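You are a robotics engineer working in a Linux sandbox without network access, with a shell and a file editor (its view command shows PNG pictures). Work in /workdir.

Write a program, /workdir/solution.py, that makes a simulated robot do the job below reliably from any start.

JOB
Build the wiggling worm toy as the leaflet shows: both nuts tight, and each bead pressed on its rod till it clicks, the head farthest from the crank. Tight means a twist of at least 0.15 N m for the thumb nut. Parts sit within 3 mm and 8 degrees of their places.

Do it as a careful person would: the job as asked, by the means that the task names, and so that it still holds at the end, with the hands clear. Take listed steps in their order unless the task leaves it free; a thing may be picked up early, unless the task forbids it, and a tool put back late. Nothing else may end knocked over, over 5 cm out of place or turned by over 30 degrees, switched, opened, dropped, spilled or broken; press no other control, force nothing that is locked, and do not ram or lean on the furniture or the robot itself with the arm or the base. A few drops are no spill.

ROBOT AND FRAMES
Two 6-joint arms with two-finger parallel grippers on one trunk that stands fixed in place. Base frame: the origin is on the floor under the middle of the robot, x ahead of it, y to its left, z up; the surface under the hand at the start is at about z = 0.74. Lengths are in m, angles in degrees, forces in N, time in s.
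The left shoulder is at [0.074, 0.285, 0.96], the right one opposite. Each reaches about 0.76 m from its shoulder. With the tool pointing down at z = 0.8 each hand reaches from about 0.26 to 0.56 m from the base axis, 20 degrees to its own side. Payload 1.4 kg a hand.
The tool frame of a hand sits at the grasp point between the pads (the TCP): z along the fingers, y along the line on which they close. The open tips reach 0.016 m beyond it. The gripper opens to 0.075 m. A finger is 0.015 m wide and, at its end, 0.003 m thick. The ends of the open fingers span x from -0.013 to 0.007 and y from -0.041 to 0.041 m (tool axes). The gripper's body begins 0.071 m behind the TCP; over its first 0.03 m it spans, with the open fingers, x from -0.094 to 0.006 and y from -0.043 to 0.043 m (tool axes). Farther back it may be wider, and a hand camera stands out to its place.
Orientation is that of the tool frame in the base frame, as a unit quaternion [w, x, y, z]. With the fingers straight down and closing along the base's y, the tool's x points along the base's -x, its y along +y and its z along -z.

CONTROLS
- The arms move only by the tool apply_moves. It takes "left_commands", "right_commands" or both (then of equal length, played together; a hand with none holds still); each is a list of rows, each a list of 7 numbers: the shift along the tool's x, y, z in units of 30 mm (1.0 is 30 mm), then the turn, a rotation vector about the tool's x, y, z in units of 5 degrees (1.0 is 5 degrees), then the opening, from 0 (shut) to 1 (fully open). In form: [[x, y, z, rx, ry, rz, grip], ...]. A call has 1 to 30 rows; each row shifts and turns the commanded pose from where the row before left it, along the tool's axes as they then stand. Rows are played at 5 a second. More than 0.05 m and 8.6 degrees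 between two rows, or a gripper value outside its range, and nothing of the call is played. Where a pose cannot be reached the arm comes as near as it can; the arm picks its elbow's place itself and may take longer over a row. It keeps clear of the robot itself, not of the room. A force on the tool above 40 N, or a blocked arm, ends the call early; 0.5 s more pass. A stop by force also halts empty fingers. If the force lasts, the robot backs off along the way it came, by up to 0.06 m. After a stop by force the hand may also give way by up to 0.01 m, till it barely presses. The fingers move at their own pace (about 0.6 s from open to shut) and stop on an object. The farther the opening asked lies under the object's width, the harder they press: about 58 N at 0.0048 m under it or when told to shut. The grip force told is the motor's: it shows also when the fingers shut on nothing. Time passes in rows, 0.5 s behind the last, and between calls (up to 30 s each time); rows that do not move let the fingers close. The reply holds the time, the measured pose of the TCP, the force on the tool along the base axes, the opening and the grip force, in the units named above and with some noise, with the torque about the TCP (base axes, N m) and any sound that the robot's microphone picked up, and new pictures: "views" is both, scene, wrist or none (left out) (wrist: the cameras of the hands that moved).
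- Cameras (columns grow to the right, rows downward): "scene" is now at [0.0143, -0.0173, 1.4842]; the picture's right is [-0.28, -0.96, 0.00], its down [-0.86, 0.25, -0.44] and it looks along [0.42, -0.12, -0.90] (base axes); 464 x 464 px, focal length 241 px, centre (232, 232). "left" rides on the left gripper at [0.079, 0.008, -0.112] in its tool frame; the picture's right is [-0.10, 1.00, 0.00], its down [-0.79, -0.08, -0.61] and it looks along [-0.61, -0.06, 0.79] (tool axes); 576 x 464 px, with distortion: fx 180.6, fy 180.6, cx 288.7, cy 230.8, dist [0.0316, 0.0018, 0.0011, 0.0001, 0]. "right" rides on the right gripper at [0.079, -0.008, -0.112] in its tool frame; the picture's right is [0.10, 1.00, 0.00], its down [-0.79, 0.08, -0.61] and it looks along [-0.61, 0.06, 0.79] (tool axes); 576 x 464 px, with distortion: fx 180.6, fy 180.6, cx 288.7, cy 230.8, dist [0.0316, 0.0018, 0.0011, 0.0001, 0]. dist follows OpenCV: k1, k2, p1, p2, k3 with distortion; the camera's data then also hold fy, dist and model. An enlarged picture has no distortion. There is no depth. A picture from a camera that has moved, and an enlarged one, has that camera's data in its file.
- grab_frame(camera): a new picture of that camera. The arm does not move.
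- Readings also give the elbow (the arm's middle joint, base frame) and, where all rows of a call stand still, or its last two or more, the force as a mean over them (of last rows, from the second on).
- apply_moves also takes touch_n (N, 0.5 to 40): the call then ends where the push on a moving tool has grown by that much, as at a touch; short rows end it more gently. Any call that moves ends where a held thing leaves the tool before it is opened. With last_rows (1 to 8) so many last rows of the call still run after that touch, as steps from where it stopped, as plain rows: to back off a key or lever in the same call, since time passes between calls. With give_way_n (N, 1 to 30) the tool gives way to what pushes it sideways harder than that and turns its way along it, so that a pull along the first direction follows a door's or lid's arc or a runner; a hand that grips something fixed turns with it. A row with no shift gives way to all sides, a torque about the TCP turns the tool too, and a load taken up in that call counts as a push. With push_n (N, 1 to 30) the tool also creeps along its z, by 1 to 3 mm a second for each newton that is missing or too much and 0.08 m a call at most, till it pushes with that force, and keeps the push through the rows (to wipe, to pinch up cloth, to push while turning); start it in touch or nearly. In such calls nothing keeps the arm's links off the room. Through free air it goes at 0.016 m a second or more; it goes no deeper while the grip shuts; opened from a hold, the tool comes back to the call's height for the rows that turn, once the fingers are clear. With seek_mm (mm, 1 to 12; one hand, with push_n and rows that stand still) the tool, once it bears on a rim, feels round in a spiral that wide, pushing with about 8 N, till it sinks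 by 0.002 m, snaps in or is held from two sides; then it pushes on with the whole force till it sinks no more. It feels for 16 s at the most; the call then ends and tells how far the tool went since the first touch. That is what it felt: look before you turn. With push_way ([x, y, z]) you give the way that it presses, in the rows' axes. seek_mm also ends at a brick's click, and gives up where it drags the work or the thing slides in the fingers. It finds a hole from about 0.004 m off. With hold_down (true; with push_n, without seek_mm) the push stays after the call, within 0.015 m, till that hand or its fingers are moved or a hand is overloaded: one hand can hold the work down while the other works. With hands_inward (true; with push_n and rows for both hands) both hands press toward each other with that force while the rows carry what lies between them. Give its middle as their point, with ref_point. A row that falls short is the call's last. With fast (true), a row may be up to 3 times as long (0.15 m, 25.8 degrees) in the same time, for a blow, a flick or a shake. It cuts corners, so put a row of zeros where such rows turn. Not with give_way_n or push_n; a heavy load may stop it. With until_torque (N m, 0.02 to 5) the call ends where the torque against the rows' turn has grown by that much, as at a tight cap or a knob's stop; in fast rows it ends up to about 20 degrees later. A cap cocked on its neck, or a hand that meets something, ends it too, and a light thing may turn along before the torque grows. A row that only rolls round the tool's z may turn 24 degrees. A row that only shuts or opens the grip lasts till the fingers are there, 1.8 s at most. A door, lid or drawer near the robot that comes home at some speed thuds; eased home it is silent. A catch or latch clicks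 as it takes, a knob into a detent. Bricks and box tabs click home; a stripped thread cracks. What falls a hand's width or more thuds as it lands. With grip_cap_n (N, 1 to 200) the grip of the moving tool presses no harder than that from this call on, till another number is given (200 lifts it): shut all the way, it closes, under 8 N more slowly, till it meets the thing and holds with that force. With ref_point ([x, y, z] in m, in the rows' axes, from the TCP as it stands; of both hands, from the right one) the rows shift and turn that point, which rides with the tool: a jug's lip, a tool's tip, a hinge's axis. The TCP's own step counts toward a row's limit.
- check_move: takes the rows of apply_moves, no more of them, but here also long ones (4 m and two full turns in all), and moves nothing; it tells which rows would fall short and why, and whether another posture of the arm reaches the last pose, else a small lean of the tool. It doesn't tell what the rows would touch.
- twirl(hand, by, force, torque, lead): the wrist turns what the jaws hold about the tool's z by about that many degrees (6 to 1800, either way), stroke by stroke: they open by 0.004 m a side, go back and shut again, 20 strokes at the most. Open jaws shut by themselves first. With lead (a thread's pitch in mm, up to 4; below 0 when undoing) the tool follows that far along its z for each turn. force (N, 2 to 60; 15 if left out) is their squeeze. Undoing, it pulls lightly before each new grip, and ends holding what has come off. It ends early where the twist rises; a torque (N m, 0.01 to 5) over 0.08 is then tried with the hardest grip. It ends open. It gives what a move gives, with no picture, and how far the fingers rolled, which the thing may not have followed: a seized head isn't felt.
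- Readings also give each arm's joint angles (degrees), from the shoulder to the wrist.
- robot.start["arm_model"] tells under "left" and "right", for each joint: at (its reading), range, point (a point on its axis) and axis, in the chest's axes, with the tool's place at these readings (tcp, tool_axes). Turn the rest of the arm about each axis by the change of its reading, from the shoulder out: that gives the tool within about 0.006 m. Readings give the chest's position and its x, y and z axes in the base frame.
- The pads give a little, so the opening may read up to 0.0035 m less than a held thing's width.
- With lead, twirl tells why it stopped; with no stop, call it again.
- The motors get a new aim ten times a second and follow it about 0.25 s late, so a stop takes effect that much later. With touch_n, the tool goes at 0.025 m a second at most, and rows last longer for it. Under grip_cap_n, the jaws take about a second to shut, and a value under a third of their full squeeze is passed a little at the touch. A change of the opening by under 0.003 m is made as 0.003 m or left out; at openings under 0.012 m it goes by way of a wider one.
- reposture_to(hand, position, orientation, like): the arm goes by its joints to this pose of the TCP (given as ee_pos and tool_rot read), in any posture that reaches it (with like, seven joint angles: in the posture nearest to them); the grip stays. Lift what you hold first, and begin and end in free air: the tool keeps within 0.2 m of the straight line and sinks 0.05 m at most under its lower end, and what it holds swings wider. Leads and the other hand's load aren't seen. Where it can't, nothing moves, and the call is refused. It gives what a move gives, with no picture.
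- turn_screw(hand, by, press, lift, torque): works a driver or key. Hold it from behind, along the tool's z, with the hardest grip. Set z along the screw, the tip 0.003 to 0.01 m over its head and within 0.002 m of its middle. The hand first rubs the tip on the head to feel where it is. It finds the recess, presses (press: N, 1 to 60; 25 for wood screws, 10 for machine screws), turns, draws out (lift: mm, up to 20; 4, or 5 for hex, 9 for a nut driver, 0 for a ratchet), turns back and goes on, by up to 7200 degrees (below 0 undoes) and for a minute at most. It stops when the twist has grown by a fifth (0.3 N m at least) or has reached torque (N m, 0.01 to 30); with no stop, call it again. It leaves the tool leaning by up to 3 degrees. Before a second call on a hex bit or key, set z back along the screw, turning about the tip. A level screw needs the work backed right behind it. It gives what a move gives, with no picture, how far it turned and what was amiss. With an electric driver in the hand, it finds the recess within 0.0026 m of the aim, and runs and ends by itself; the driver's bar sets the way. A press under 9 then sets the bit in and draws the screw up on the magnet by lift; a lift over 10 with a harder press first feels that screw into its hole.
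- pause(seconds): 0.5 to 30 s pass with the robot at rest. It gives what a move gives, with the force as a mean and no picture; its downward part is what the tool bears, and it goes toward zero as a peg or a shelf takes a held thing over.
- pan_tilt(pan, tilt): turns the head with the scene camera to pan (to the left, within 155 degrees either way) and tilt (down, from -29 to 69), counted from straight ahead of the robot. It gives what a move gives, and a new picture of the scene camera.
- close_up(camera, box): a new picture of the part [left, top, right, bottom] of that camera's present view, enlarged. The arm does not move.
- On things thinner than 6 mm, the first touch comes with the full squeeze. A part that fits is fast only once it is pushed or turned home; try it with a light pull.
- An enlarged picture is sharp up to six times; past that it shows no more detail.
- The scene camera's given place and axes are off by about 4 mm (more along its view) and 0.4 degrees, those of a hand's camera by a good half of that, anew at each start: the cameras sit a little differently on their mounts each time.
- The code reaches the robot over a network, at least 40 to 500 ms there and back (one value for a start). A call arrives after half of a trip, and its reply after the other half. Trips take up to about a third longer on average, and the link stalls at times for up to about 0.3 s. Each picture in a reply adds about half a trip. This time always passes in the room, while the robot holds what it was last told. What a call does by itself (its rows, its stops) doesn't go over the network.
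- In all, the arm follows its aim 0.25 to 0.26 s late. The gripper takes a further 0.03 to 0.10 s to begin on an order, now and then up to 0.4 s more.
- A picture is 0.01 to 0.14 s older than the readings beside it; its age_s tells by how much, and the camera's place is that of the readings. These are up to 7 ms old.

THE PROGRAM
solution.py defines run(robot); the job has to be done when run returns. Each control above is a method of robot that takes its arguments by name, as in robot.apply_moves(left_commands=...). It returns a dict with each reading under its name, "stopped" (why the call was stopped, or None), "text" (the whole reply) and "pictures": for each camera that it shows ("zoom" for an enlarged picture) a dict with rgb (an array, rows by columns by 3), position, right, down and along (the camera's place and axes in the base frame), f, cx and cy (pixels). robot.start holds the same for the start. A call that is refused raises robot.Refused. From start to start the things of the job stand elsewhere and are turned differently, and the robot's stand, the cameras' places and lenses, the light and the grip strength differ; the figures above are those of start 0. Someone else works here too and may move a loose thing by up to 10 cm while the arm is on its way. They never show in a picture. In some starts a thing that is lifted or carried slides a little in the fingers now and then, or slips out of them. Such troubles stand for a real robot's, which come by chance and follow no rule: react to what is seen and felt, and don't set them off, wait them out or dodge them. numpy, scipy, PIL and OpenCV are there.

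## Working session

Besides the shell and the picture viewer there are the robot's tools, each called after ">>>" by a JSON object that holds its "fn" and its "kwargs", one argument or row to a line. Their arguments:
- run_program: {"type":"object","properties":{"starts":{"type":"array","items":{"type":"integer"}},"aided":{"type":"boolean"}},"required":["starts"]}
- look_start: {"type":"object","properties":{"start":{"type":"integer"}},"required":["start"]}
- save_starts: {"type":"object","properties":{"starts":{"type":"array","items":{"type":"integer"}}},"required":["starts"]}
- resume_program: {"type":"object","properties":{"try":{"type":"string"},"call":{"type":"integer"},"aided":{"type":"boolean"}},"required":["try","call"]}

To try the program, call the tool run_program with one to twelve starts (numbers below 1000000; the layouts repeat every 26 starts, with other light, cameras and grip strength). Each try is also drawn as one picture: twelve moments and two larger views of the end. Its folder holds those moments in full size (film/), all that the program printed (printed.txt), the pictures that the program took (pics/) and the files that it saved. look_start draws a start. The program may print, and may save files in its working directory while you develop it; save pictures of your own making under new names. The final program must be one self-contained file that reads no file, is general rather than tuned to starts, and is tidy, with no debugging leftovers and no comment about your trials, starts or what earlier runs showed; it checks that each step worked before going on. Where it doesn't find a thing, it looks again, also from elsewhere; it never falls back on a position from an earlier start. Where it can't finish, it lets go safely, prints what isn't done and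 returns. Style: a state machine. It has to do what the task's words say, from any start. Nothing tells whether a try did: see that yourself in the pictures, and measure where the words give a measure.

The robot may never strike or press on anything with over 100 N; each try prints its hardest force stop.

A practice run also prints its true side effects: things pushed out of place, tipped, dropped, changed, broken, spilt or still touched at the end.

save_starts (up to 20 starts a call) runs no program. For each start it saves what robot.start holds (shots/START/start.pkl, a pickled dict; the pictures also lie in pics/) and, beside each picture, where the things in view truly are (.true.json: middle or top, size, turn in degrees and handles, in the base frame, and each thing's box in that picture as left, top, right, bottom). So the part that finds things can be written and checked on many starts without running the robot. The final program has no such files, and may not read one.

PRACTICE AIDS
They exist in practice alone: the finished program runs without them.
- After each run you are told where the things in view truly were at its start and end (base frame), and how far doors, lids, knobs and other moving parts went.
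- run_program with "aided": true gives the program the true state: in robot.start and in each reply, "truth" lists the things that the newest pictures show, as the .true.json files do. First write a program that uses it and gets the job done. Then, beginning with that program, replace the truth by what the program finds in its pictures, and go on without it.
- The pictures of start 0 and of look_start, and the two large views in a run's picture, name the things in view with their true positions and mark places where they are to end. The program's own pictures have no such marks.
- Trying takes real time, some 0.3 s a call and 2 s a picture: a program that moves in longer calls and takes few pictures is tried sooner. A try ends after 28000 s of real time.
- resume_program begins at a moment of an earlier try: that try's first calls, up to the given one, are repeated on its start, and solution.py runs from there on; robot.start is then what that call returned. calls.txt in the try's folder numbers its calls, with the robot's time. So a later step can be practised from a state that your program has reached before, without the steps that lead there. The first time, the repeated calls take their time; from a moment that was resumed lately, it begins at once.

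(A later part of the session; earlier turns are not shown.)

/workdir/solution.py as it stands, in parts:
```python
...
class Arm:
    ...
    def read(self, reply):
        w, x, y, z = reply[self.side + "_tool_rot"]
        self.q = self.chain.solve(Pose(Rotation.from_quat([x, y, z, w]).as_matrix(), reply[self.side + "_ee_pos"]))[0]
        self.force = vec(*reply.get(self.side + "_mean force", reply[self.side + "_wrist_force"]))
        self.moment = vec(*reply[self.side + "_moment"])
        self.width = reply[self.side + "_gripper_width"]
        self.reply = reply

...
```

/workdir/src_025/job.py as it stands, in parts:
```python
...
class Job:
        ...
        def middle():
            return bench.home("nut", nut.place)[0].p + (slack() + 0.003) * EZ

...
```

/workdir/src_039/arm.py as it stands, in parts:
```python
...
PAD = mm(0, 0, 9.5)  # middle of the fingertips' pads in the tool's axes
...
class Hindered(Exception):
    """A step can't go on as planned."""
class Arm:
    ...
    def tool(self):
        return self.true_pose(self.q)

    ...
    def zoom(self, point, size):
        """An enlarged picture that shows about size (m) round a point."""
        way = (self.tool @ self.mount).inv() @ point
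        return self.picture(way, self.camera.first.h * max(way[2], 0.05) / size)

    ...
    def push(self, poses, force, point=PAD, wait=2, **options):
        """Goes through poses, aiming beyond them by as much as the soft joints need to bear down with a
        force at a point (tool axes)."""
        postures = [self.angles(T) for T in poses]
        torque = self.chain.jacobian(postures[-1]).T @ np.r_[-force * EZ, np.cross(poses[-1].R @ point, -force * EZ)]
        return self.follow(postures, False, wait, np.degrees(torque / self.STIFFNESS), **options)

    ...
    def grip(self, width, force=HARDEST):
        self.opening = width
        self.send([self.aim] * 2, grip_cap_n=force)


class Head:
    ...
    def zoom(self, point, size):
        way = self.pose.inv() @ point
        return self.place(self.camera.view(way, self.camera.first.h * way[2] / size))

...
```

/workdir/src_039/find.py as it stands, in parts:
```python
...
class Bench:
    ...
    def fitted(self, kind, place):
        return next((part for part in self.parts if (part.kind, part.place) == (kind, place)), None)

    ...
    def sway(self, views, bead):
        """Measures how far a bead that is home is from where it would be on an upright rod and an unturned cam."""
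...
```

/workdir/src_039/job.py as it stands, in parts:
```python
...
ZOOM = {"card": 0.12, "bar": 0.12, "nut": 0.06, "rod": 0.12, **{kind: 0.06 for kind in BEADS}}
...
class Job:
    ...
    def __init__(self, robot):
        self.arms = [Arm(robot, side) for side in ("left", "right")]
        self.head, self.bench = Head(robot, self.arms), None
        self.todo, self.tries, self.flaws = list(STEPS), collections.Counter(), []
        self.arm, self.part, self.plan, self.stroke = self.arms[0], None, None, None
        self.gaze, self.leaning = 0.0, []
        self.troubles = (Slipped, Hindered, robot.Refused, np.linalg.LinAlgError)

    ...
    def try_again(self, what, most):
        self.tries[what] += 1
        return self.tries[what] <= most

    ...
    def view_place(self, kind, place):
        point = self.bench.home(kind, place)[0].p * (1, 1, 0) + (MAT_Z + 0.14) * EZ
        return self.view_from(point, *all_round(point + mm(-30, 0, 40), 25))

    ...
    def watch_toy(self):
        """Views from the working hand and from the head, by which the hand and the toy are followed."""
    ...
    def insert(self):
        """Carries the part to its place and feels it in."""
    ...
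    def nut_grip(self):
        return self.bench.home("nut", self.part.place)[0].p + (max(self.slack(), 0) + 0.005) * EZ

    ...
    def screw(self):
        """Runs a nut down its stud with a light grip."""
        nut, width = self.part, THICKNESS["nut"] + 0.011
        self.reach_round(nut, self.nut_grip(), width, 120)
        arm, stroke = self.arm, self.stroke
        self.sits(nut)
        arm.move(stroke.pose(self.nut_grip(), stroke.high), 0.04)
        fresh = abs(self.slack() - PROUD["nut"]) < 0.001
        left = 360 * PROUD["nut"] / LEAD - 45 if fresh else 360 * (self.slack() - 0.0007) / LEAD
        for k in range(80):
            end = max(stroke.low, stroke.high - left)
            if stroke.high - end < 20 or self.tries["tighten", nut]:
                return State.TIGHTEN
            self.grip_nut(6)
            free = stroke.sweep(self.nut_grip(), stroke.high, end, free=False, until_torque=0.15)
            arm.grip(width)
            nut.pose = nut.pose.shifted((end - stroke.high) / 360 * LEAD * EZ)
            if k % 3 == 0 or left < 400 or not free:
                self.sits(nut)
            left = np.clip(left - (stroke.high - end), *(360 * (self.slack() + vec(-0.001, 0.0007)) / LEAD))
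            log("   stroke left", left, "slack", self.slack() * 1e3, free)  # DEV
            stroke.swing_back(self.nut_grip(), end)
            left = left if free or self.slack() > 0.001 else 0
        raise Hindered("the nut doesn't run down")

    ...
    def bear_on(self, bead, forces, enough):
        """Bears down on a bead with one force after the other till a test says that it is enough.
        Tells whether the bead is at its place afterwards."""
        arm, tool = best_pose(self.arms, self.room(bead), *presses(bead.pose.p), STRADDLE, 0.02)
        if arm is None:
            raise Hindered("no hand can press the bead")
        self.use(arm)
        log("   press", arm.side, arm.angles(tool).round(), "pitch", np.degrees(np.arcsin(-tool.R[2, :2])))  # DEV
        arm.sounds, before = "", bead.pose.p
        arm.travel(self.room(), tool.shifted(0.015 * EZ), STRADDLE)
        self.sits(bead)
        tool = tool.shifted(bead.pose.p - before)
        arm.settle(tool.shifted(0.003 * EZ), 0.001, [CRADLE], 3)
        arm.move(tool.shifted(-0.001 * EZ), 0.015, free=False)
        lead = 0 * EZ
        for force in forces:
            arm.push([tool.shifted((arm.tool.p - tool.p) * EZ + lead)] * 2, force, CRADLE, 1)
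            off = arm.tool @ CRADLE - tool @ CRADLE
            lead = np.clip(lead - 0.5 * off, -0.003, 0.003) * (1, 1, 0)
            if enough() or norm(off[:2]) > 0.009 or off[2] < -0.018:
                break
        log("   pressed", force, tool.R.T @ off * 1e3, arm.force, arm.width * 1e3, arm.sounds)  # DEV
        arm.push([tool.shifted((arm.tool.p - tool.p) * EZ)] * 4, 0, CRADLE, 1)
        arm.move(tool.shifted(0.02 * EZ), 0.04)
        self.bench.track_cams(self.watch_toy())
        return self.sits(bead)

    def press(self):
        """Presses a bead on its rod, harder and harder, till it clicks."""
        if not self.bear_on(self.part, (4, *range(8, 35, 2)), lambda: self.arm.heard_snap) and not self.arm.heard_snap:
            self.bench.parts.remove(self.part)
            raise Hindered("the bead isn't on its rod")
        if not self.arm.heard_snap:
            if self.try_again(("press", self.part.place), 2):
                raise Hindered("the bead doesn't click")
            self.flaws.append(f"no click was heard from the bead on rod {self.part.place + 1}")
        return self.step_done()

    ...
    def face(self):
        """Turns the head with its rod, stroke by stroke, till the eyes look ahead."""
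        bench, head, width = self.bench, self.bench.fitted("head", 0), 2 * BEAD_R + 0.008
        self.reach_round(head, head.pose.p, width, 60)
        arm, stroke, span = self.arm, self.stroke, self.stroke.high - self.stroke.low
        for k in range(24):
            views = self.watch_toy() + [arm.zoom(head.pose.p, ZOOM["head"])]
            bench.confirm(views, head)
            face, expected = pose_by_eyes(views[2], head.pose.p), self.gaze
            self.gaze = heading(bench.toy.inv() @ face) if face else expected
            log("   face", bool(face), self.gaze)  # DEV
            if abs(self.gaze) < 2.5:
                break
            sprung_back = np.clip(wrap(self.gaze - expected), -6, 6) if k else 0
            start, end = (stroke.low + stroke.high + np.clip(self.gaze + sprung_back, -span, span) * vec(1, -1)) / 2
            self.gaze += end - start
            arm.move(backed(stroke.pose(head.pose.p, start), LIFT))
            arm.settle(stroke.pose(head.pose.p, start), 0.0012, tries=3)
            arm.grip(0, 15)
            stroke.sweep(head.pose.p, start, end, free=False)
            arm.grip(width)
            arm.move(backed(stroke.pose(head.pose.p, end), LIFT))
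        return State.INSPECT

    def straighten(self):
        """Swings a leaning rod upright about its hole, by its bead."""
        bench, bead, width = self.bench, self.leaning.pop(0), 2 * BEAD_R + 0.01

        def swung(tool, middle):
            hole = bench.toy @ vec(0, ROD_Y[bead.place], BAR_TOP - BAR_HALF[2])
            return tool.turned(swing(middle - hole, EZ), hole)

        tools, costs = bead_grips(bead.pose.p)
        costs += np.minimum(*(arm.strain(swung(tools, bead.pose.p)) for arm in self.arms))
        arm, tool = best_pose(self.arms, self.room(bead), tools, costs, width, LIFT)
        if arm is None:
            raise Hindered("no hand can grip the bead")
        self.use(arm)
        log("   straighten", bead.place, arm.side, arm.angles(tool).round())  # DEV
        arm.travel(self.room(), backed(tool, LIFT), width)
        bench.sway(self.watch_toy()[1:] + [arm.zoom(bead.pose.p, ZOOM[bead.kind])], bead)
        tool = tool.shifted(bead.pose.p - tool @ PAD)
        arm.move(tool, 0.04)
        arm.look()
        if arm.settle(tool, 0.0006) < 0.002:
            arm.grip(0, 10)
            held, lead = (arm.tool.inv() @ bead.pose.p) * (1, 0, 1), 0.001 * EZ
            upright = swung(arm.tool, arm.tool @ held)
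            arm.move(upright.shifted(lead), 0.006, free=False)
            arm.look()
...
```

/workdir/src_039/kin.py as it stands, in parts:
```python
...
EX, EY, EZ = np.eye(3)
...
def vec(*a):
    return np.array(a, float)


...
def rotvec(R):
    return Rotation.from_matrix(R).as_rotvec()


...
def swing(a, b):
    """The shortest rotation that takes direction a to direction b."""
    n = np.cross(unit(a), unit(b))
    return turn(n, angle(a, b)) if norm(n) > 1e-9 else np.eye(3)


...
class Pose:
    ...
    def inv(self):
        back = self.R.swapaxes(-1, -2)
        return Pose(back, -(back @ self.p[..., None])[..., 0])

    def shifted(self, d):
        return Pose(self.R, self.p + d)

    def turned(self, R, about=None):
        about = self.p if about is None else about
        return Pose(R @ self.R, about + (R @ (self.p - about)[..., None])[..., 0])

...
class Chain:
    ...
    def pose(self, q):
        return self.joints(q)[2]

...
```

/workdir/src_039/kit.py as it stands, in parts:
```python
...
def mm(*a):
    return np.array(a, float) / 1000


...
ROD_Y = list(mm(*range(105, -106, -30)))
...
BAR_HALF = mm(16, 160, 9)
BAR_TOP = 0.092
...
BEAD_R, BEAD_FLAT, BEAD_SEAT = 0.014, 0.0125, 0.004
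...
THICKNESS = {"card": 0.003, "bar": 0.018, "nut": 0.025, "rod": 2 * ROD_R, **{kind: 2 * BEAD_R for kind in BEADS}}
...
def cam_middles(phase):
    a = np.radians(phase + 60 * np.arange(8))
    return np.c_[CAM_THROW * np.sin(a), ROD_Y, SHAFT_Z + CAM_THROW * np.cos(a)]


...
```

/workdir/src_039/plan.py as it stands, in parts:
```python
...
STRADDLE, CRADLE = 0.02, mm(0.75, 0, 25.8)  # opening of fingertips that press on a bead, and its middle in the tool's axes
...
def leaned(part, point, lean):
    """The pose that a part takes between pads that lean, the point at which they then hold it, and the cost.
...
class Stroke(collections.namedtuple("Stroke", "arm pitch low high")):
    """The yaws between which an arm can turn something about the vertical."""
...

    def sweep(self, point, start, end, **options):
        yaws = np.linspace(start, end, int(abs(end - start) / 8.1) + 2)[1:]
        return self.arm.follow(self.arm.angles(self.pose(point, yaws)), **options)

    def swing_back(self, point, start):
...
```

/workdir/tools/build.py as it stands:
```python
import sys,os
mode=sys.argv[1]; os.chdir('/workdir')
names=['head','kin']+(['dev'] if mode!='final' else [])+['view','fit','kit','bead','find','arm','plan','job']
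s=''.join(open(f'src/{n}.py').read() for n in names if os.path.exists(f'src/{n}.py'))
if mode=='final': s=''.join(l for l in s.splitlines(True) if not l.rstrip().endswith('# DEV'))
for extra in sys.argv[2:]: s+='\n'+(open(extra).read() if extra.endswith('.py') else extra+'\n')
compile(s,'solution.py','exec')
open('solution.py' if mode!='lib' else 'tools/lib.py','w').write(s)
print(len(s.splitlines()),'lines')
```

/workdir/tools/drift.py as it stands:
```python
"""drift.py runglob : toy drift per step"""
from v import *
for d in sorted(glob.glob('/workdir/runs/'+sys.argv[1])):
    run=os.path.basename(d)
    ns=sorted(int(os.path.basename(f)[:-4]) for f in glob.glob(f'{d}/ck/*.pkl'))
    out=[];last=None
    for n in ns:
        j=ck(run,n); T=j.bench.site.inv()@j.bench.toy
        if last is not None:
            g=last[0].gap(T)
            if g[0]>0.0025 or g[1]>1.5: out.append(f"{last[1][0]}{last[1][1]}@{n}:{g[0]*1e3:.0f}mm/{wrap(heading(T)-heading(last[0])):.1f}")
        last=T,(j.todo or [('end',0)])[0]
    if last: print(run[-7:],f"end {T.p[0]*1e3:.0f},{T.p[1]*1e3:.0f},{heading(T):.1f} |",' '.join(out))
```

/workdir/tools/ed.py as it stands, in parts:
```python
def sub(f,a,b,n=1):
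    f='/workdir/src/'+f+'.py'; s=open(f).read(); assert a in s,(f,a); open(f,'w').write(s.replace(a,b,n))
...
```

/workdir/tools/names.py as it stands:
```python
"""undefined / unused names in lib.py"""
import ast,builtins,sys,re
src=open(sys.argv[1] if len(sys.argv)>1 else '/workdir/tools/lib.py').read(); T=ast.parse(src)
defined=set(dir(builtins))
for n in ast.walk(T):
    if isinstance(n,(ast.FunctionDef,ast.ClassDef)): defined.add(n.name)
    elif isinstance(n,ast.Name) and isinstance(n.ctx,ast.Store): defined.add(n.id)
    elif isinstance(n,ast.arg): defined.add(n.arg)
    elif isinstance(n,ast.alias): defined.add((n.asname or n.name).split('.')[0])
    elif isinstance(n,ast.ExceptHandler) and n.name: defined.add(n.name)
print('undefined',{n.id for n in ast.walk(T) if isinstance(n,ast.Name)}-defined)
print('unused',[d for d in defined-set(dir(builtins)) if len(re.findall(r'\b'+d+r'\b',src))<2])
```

```bash
cd /workdir/tools; python3 drift.py '039_*' | cut -c1-200 | head -40; grep -n "twist\|SCREW\|TIGHTEN\| stroke [lr][ei]" ../runs/039_start157/log.txt | grep -v "stroke left [0-9-]" | cut -c1-170 | head -70
```

```text
tart156 end -14,8,-3.0 | nut0@296:11mm/1.9 nut1@472:9mm/-5.1
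tart157 end -13,24,-12.4 | nut0@294:24mm/-6.1 nut1@471:16mm/-5.6
tart158 end -8,5,-0.3 | nut0@283:7mm/1.1 nut1@457:5mm/-1.7
tart160 end -12,1,-2.2 | nut0@278:4mm/1.1 nut1@462:9mm/-3.2
tart161 end -14,4,-1.8 | nut0@292:8mm/1.8 nut1@469:9mm/-3.5
tart162 end -17,9,-1.4 | nut0@326:13mm/2.4 nut1@504:10mm/-3.7
tart164 end -17,-0,-2.3 | nut0@289:7mm/1.6 nut1@466:10mm/-3.8
tart165 end -25,5,-2.4 | nut0@407:18mm/1.6 nut1@606:10mm/-3.4
tart172 end -13,-1,-1.7 | nut0@301:9mm/0.4 nut1@470:6mm/-2.3
tart173 end -10,3,-2.3 | nut0@260:4mm/0.8 nut1@437:9mm/-3.2
tart174 end -19,8,1.7 | nut0@294:16mm/4.4 nut1@472:8mm/-2.8
tart181 end -13,2,-2.1 | nut0@366:5mm/1.2 nut1@545:9mm/-3.3
130:[149 202] SCREW 
131:[149 202]    stroke left (22, -90, 30)
187:[253 472] TIGHTEN 
193:[264 482]    twist 27 0.049 dragged -0.197 width 24.8 hand -153.243 [ 3.06 -2.9   9.13] 56.1 true ({'yaw': -31.0, 'tilt': 0}, 2115.0)
195:[266 485]    twist 24 0.084 dragged -0.207 width 24.8 hand -156.294 [ 2.94 -3.21  9.74] 56.0 true ({'yaw': -34.0, 'tilt': 0}, 2118.0)
197:[268 488]    twist 21 0.009 dragged -0.21 width 24.8 hand -159.478 [ 3.22 -3.09  9.13] 56.0 true ({'yaw': -37.0, 'tilt': 0}, 2121.0)
199:[270 490]    twist 14 0.073 dragged -0.217 width 24.8 hand -166.289 [ 1.85 -2.43  8.54] 55.9 true ({'yaw': -44.0, 'tilt': 0}, 2128.0)
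201:[272 492]    twist 7 0.055 dragged -0.224 width 24.8 hand -173.333 [ 0.21 -2.06  8.33] 56.0 true ({'yaw': -51.0, 'tilt': 0}, 2135.0)
203:[274 495]    twist 0 0.073 dragged -0.225 width 24.8 hand 179.532 [ 2.8  -3.85  8.26] 56.5 true ({'yaw': -58.0, 'tilt': 0}, 2142.0)
205:[276 498]    twist -7 0.103 dragged -0.228 width 24.8 hand 172.635 [ 2.37 -3.96  8.8 ] 56.0 true ({'yaw': -65.0, 'tilt': 0}, 2149.0)
207:[278 500]    twist -14 0.137 dragged -0.206 width 24.8 hand 165.74 [ 0.03 -2.88  7.92] 56.1 true ({'yaw': -72.0, 'tilt': 0}, 2156.0)
209:[280 502]    twist -17 0.197 dragged -0.197 width 24.8 hand 163.305 [ 1.65 -3.82  8.16] 56.0 true ({'yaw': -74.0, 'tilt': 0}, 2158.0)
211:[282 505]    twist -20 0.246 dragged -0.17 width 24.8 hand 160.143 [ 2.33 -4.21  8.07] 56.1 true ({'yaw': -77.0, 'tilt': 0}, 2161.0)
213:[284 508]    twist -23 0.227 dragged -0.047 width 24.8 hand 157.385 [-1.35 -2.47  6.78] 55.7 true ({'yaw': -80.0, 'tilt': 0}, 2164.0)
215:[286 510]    twist -26 0.284 dragged 0.633 width 24.8 hand 155.032 [-2.27 -1.72  7.75] 56.0 true ({'yaw': -82.0, 'tilt': 0}, 2166.0)
217:[288 513]    twist -29 0.217 dragged 2.649 width 24.7 hand 152.089 [-2.07 -1.7   6.75] 54.9 true ({'yaw': -85.0, 'tilt': 0}, 2169.0)
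255:[328 565] SCREW 
256:[328 565]    stroke right (22, -50, 70)
311:[430 817] TIGHTEN 
317:[439 825]    twist 67 0.026 dragged 0.037 width 24.7 hand -112.689 [ 2.19 -0.01  8.7 ] 55.9 true ({'yaw': -22.0, 'tilt': 0}, 2115.0)
319:[441 828]    twist 64 0.044 dragged -0.009 width 24.7 hand -115.284 [1.47 0.05 8.57] 56.4 true ({'yaw': -24.0, 'tilt': 0}, 2117.0)
321:[443 830]    twist 61 0.063 dragged -0.013 width 24.7 hand -118.425 [ 0.94 -0.01  8.2 ] 56.1 true ({'yaw': -28.0, 'tilt': 0}, 2121.0)
323:[445 833]    twist 54 0.026 dragged -0.014 width 24.7 hand -125.773 [ 2.39 -0.05  8.46] 56.0 true ({'yaw': -35.0, 'tilt': 0}, 2128.0)
325:[447 836]    twist 47 0.063 dragged -0.01 width 24.7 hand -132.499 [ 1.09 -0.24  8.21] 55.7 true ({'yaw': -42.0, 'tilt': 0}, 2135.0)
327:[449 838]    twist 40 0.013 dragged -0.016 width 24.7 hand -139.43 [ 2.51 -0.01  7.98] 55.9 true ({'yaw': -49.0, 'tilt': 0}, 2142.0)
329:[451 840]    twist 33 0.02 dragged -0.012 width 24.7 hand -146.44 [1.93 0.4  8.31] 56.3 true ({'yaw': -56.0, 'tilt': 0}, 2149.0)
331:[453 843]    twist 26 0.07 dragged -0.007 width 24.7 hand -153.307 [-0.03  0.05  8.07] 55.7 true ({'yaw': -62.0, 'tilt': 0}, 2155.0)
333:[455 846]    twist 19 0.14 dragged -0.014 width 24.7 hand -159.791 [ 0.98 -0.03  7.87] 56.3 true ({'yaw': -69.0, 'tilt': 0}, 2162.0)
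335:[457 848]    twist 16 0.204 dragged -0.015 width 24.7 hand -162.662 [-0.68 -0.66  7.55] 55.9 true ({'yaw': -72.0, 'tilt': 0}, 2165.0)
337:[459 851]    twist 13 0.183 dragged -0.004 width 24.7 hand -165.755 [ 0.42 -0.6   7.28] 56.4 true ({'yaw': -74.0, 'tilt': 0}, 2167.0)
339:[461 853]    twist 10 0.259 dragged 0.002 width 24.7 hand -168.11 [-1.53 -1.31  6.57] 55.7 true ({'yaw': -77.0, 'tilt': 0}, 2170.0)
341:[463 856]    twist 7 0.335 dragged 0.02 width 24.7 hand -170.943 [-0.9  -0.68  7.03] 55.9 true ({'yaw': -79.0, 'tilt': 0}, 2172.0)
343:[465 858]    twist 4 0.365 dragged 0.019 width 24.7 hand -173.725 [-0.67 -0.73  6.23] 56.1 true ({'yaw': -81.0, 'tilt': 0}, 2174.0)
1029:[1204 1809]    stroke right (40, 40, 80)
```

```bash
cd /workdir; for r in 157 165; do awk '/SCREW/{s=1} /CHOOSE/{s=0} s&&/toy bar/{printf "%s ", $0; print ""} /TIGHTEN/{print}' runs/039_start$r/log.txt | sed -E 's/ +/ /g; s/\[([0-9]+) [0-9]+\] toy bar/\1/; s/ [0-9.]+ [0-9]+ $//' | tr '\n' ';' | cut -c1-1500; echo; echo; done
```

```text
155 [0.14 0.33] -0.01;162 [-0.44 1.4 ] 0.292;177 [0.42 4.57] -0.147;192 [1.56 2.16] -0.484;207 [1.03 3.05] -0.621;222 [1.87 3.68] -0.492;237 [1.39 2.85] -0.775;244 [1.02 1.39] -0.457;251 [0.94 2.02] -0.418;[253 472] TIGHTEN ;255 [0.24 0.1 ] -0.198;261 [ 0.44 -0.91] -0.156;264 [-0.2 0.04] 0.197;266 [ 0. -0.01] 0.011;268 [0.02 0.06] 0.002;270 [-0.05 -0.03] 0.007;272 [-0.01 0.01] 0.007;274 [-0.01 0.06] 0.001;276 [-0.01 0.04] 0.003;278 [0.03 0.11] -0.022;280 [-0.05 0.06] -0.009;282 [-0.04 0.12] -0.027;284 [-0.48 0.18] -0.123;286 [-1.79 0.55] -0.68;288 [-5.6 1.56] -2.016;293 [-0.13 0.09] -0.012;332 [-0.08 0.07] -0.018;339 [ 0.24 -0.09] 0.128;354 [-1.46 -0.12] -0.567;369 [-2.87 -0.26] -0.989;384 [-2.33 -0.31] -0.769;399 [-2.24 -0. ] -0.835;414 [-2.75 -0.48] -0.952;421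 [-2.95 -0.14] -1.012;428 [-1.26 -0.14] -0.478;[430 817] TIGHTEN ;432 [0.01 0.09] 0.0;436 [-0.19 0.01] -0.052;439 [ 0.12 -0.03] -0.037;441 [-0.01 -0.01] 0.046;443 [0.05 0.01] 0.005;445 [-0.01 -0.01] 0.001;447 [ 0.03 -0. ] -0.005;449 [-0.01 0.01] 0.006;451 [ 0.02 -0.04] -0.004;453 [ 0.02 -0.02] -0.005;455 [-0.01 -0. ] 0.008;457 [-0. 0.] 0.001;459 [ 0.01 -0.01] -0.011;461 [-0.01 -0.01] -0.006;463 [0.01 0.01] -0.017;465 [-0. 0.] 0.001;470 [-0.03 -0.08] -0.014;


169 [-0.08 -0.02] 0.066;176 [-0.34 0.39] 0.111;191 [-1.41 0.59] 0.493;206 [-2.88 1.98] 0.926;221 [-2.21 1.45] 0.795;236 [-1.84 1.13] 0.663;243 [-1.17 0.54] 0.399;250 [-1.7 0.65] 0.155;[252 448] TIGHTEN ;254 [ 0.03 -0.13] -0.061;258 [ 0.39 -0.6 ] -0.083;261 [-0.02 0.2 ] -0.012;263 [ 0. -0.01] 0.003;265 [-0.01 0.01] -0.015;267 [ 0.04 -0.04] 0.025;269 [0.01 0.02] -0.015;271 [-0.01 -0.04] 0.029;273 [0.03 0. ] -0.033;275 [-0. -0.05] 0.026;277 [-0.04 -0. ] -0.021;279 [ 0.02 -0.01] 0.0;281 [-0.05 0.03] 0.018;283 [-0.06 0.04] 0.004;285 [-0. -0.02] 0.008;287 [-0. 0.03] 0.003;289 [-0.04 -0.03] 0.009;291 [-0.01 -0.01] 0.017;293 [-0.05 0.07] 0.008;295 [ 0.01 -0.05] 0.016;297 [0.02 0.05] -0.013;301 [-0.06 -0.07] 0.033;305 [ 0. -0.01] -0.07;309 [ 0.2 -0.26] -0.051;312 [0.03 0.1 ] -0.022;314 [-0.05 -0. ] 0.021;316 [ 0.04 -0. ] -0.021;318 [-0.04 0.01] 0.046;320 [ 0.02 -0.01] -0.01;322 [ 0.05 -0.04] -0.019;324 [-0.01 0.04] -0.002;326 [ 0.01 -0.03] -0.004;328 [ 0.02 -0.04] 0.011;330 [ 0.03 -0.01] -0.015;332 [-0.03 -0.04] 0.009;334 [-0.08 0.03] 0.008;336 [0. 0.] 0.018;338 [ 0.01 -0.02] -0.003;340 [-0.03 0.04] 0.011;342 [-0.04 -0.01] -0.002;344 [-0.06 0.07] 0.008;346 [-0.03 -0.03] 0.01;348 [0.01 0.01] 0.005;352 [-0.01 -0.04] 0.039;356 [ 0.03 -0.06] -0.075;360 [ 0.13 -0.23] -0.028;363 [-0.01 0.15] -0.013;365 [-0.07 0.02] 0.034;367 [ 0.03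 -0.01] -0.022;369 [-0.02 -0.02] 0.032;371 [-0.01 -0.01] 0.015;373 [0.02 0. ] -0.013;375 [-0.02 -0.03] 0.001;377 [ 0.02 -0.06] 0.005;379 [-0.01 0.01] 0.012;381 [-
```

```bash
cd /workdir/tools; grep -n "def swing" -A6 ../src/kin.py; cat > e1.py <<'EOF'
from ed import *
sub('job','''        arm.push([tool.shifted((arm.tool.p - tool.p) * EZ)] * 4, 0, CRADLE, 1)
''','''        arm.push([tool.shifted((arm.tool.p - tool.p) * EZ)] * 4, 0, CRADLE, 1)
        if arm.width > STRADDLE + 0.0025 or tool.p[2] - arm.tool.p[2] > 0.013:
            arm.grip(2 * BEAD_R + 0.008)  # fingers that have slid round the bead would draw its rod out
''')
sub('job','''        if not self.bear_on(self.part, (4, *range(8, 35, 2)), lambda: self.arm.heard_snap) and not self.arm.heard_snap:
            self.bench.parts.remove(self.part)
            raise Hindered("the bead isn't on its rod")
        if not self.arm.heard_snap:
            if self.try_again(("press", self.part.place), 2):
                raise Hindered("the bead doesn't click")
            self.flaws.append(f"no click was heard from the bead on rod {self.part.place + 1}")
''','''        bench, bead, rod = self.bench, self.part, self.bench.fitted("rod", self.part.place)
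        sits, clicked = self.bear_on(bead, (4, *range(8, 35, 2)), lambda: self.arm.heard_snap), self.arm.heard_snap
        if not (sits or self.view_place(bead.kind, bead.place) and self.sits(bead)):
            bench.parts.remove(bead)
            if not self.sits(rod):
                bench.parts.remove(rod)
                self.todo.insert(0, ("rod", rod.place))
            raise Hindered("the bead isn't on its rod")
        if not clicked:
            if self.try_again(("press", bead.place), 2):
                raise Hindered("the bead doesn't click")
            self.flaws.append(f"no click was heard from the bead on rod {bead.place + 1}")
''')
sub('job','''        """Swings a leaning rod upright about its hole, by its bead."""
        bench, bead, width = self.bench, self.leaning.pop(0), 2 * BEAD_R + 0.01

        def swung(tool, middle):
            hole = bench.toy @ vec(0, ROD_Y[bead.place], BAR_TOP - BAR_HALF[2])
            return tool.turned(swing(middle - hole, EZ), hole)
''','''        """Swings a leaning rod upright about its hole, by its bead. As the rod falls back within the hole's play,
        it is swung a little farther: toward its cam's middle, and away from where it has leaned."""
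        bench, bead, width = self.bench, self.leaning.pop(0), 2 * BEAD_R + 0.01

        def swung(tool, middle):
            hole = bench.toy @ vec(0, ROD_Y[bead.place], BAR_TOP - BAR_HALF[2])
            beyond = 0.15 * cam_middles(bench.phase)[bead.place, 0] * bench.toy.R[:, 0] - 0.2 * self.sways[bead]
            return tool.turned(swing(middle - hole, vec(*beyond[:2], middle[2] - hole[2])), hole)
''')
sub('job','''        bench.sway(self.watch_toy()[1:] + [arm.zoom(bead.pose.p, ZOOM[bead.kind])], bead)
''','''        views = self.watch_toy()[1:] + [arm.zoom(bead.pose.p, ZOOM[bead.kind])]
        self.sways[bead] = 0.6 * self.sways[bead] + bench.sway(views, bead)
''')
sub('job','''self.gaze, self.leaning = 0.0, []''','''self.gaze, self.leaning, self.sways = 0.0, [], collections.defaultdict(float)''')
sub('job','''        """Runs a nut down its stud with a light grip."""
        nut, width = self.part, THICKNESS["nut"] + 0.011
''','''        """Runs a nut down its stud with a light grip. Each stroke leads the toy back toward where it stood."""
        bench, nut, width = self.bench, self.part, THICKNESS["nut"] + 0.011
''')
sub('job','''            free = stroke.sweep(self.nut_grip(), stroke.high, end, free=False, until_torque=0.15)
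''','''            back = np.clip(0.2 * (bench.site @ bench.toy.inv() @ nut.pose.p - nut.pose.p), -0.002, 0.002)
            free = stroke.sweep(self.nut_grip(), stroke.high, end, back, until_torque=0.15)
''')
sub('job','''stroke.sweep(head.pose.p, start, end, free=False)''','''stroke.sweep(head.pose.p, start, end)''')
sub('plan','''    def sweep(self, point, start, end, **options):
        yaws = np.linspace(start, end, int(abs(end - start) / 8.1) + 2)[1:]
        return self.arm.follow(self.arm.angles(self.pose(point, yaws)), **options)
''','''    def sweep(self, point, start, end, shift=0 * EZ, **options):
        """Turns the hand about a point from one yaw to another, and shifts it on the way."""
        parts = np.linspace(0, 1, int(abs(end - start) / 8.1) + 2)[1:]
        poses = self.pose(point, start + parts * (end - start)).shifted(np.outer(parts, shift))
        return self.arm.follow(self.arm.angles(poses), free=False, **options)
''')
EOF
python3 e1.py; cd ..; python3 tools/build.py lib; cd tools; python3 - <<'EOF'
from v import *
import v
L=[m for m in vars(v) if m=='Stroke']; print(L)
class A:
    def angles(s,T): return T
    def follow(s,T,**o): print(len(T.p),(T[0]@PAD)*1e3,(T[-1]@PAD)*1e3,o)
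Stroke(A(),22,-90,30).sweep(vec(.4,.1,.85),30,-90,mm(2,1,0),until_torque=.15)
Stroke(A(),22,-90,30).sweep(vec(.4,.1,.85),30,28)
print(np.degrees(rotvec(swing(mm(3,0,58),mm(-1,0,58)))))
EOF
grep -n "site" ../src/find.py | head
```

```text
43:def swing(a, b):
44-    """The shortest rotation that takes direction a to direction b."""
45-    n = np.cross(unit(a), unit(b))
46-    return turn(n, angle(a, b)) if norm(n) > 1e-9 else np.eye(3)
47-
48-
49-def wrap(degrees, period=360.0):
2678 lines
['Stroke']
15 [400.13 100.07 850.  ] [402. 101. 850.] {'free': False, 'until_torque': 0.15}
1 [400. 100. 850.] [400. 100. 850.] {'free': False}
[ 0.   -3.95  0.  ]
62:    """What is known of the work: the toy, the site where it first stood on the mat, and the parts."""
64:    def __init__(self, site):
65:        self.site, self.toy, self.phase, self.parts = site, site, 0.0, []
75:        boxes += [(self.site, *box) for box in (RACK, HOLDER, MAT, TABLE)] + [(self.site @ LEAFLET[0], *LEAFLET[1:])]
122:        p = (self.site.inv() @ point)[..., :2]
127:        return [(toy or self.toy, boxes), (self.shaft, CRANK), (self.site, [RACK, HOLDER, MAT]),
128:                (self.site @ LEAFLET[0], [LEAFLET[1:]]), (Pose(), TRUNK[:1]),
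254:        X = self.site @ np.c_[x.ravel(), y.ravel(), np.zeros(x.size)]
281:        p = self.site.inv() @ point
285:                ways.append(turn(np.cross(EZ, self.site.R @ out), tilt))
```

```bash
cd /workdir; python3 tools/build.py dev; cp -r src src_040; df -h /workdir | tail -1; python3 -c "import ast;ast.parse(open('solution.py').read())"; python3 tools/names.py 2>&1 | tail -5
```

```text
2678 lines
/dev/vda        252G   15G   67G  18% /
undefined set()
unused ['__getitem__', 'choose', '__call__', 'screw', '__getattr__', 'persistent_load', 'calibrate', 'give_up', 'set_down', 'persistent_id', 'approach', '__matmul__', 'recover', 'release']
```

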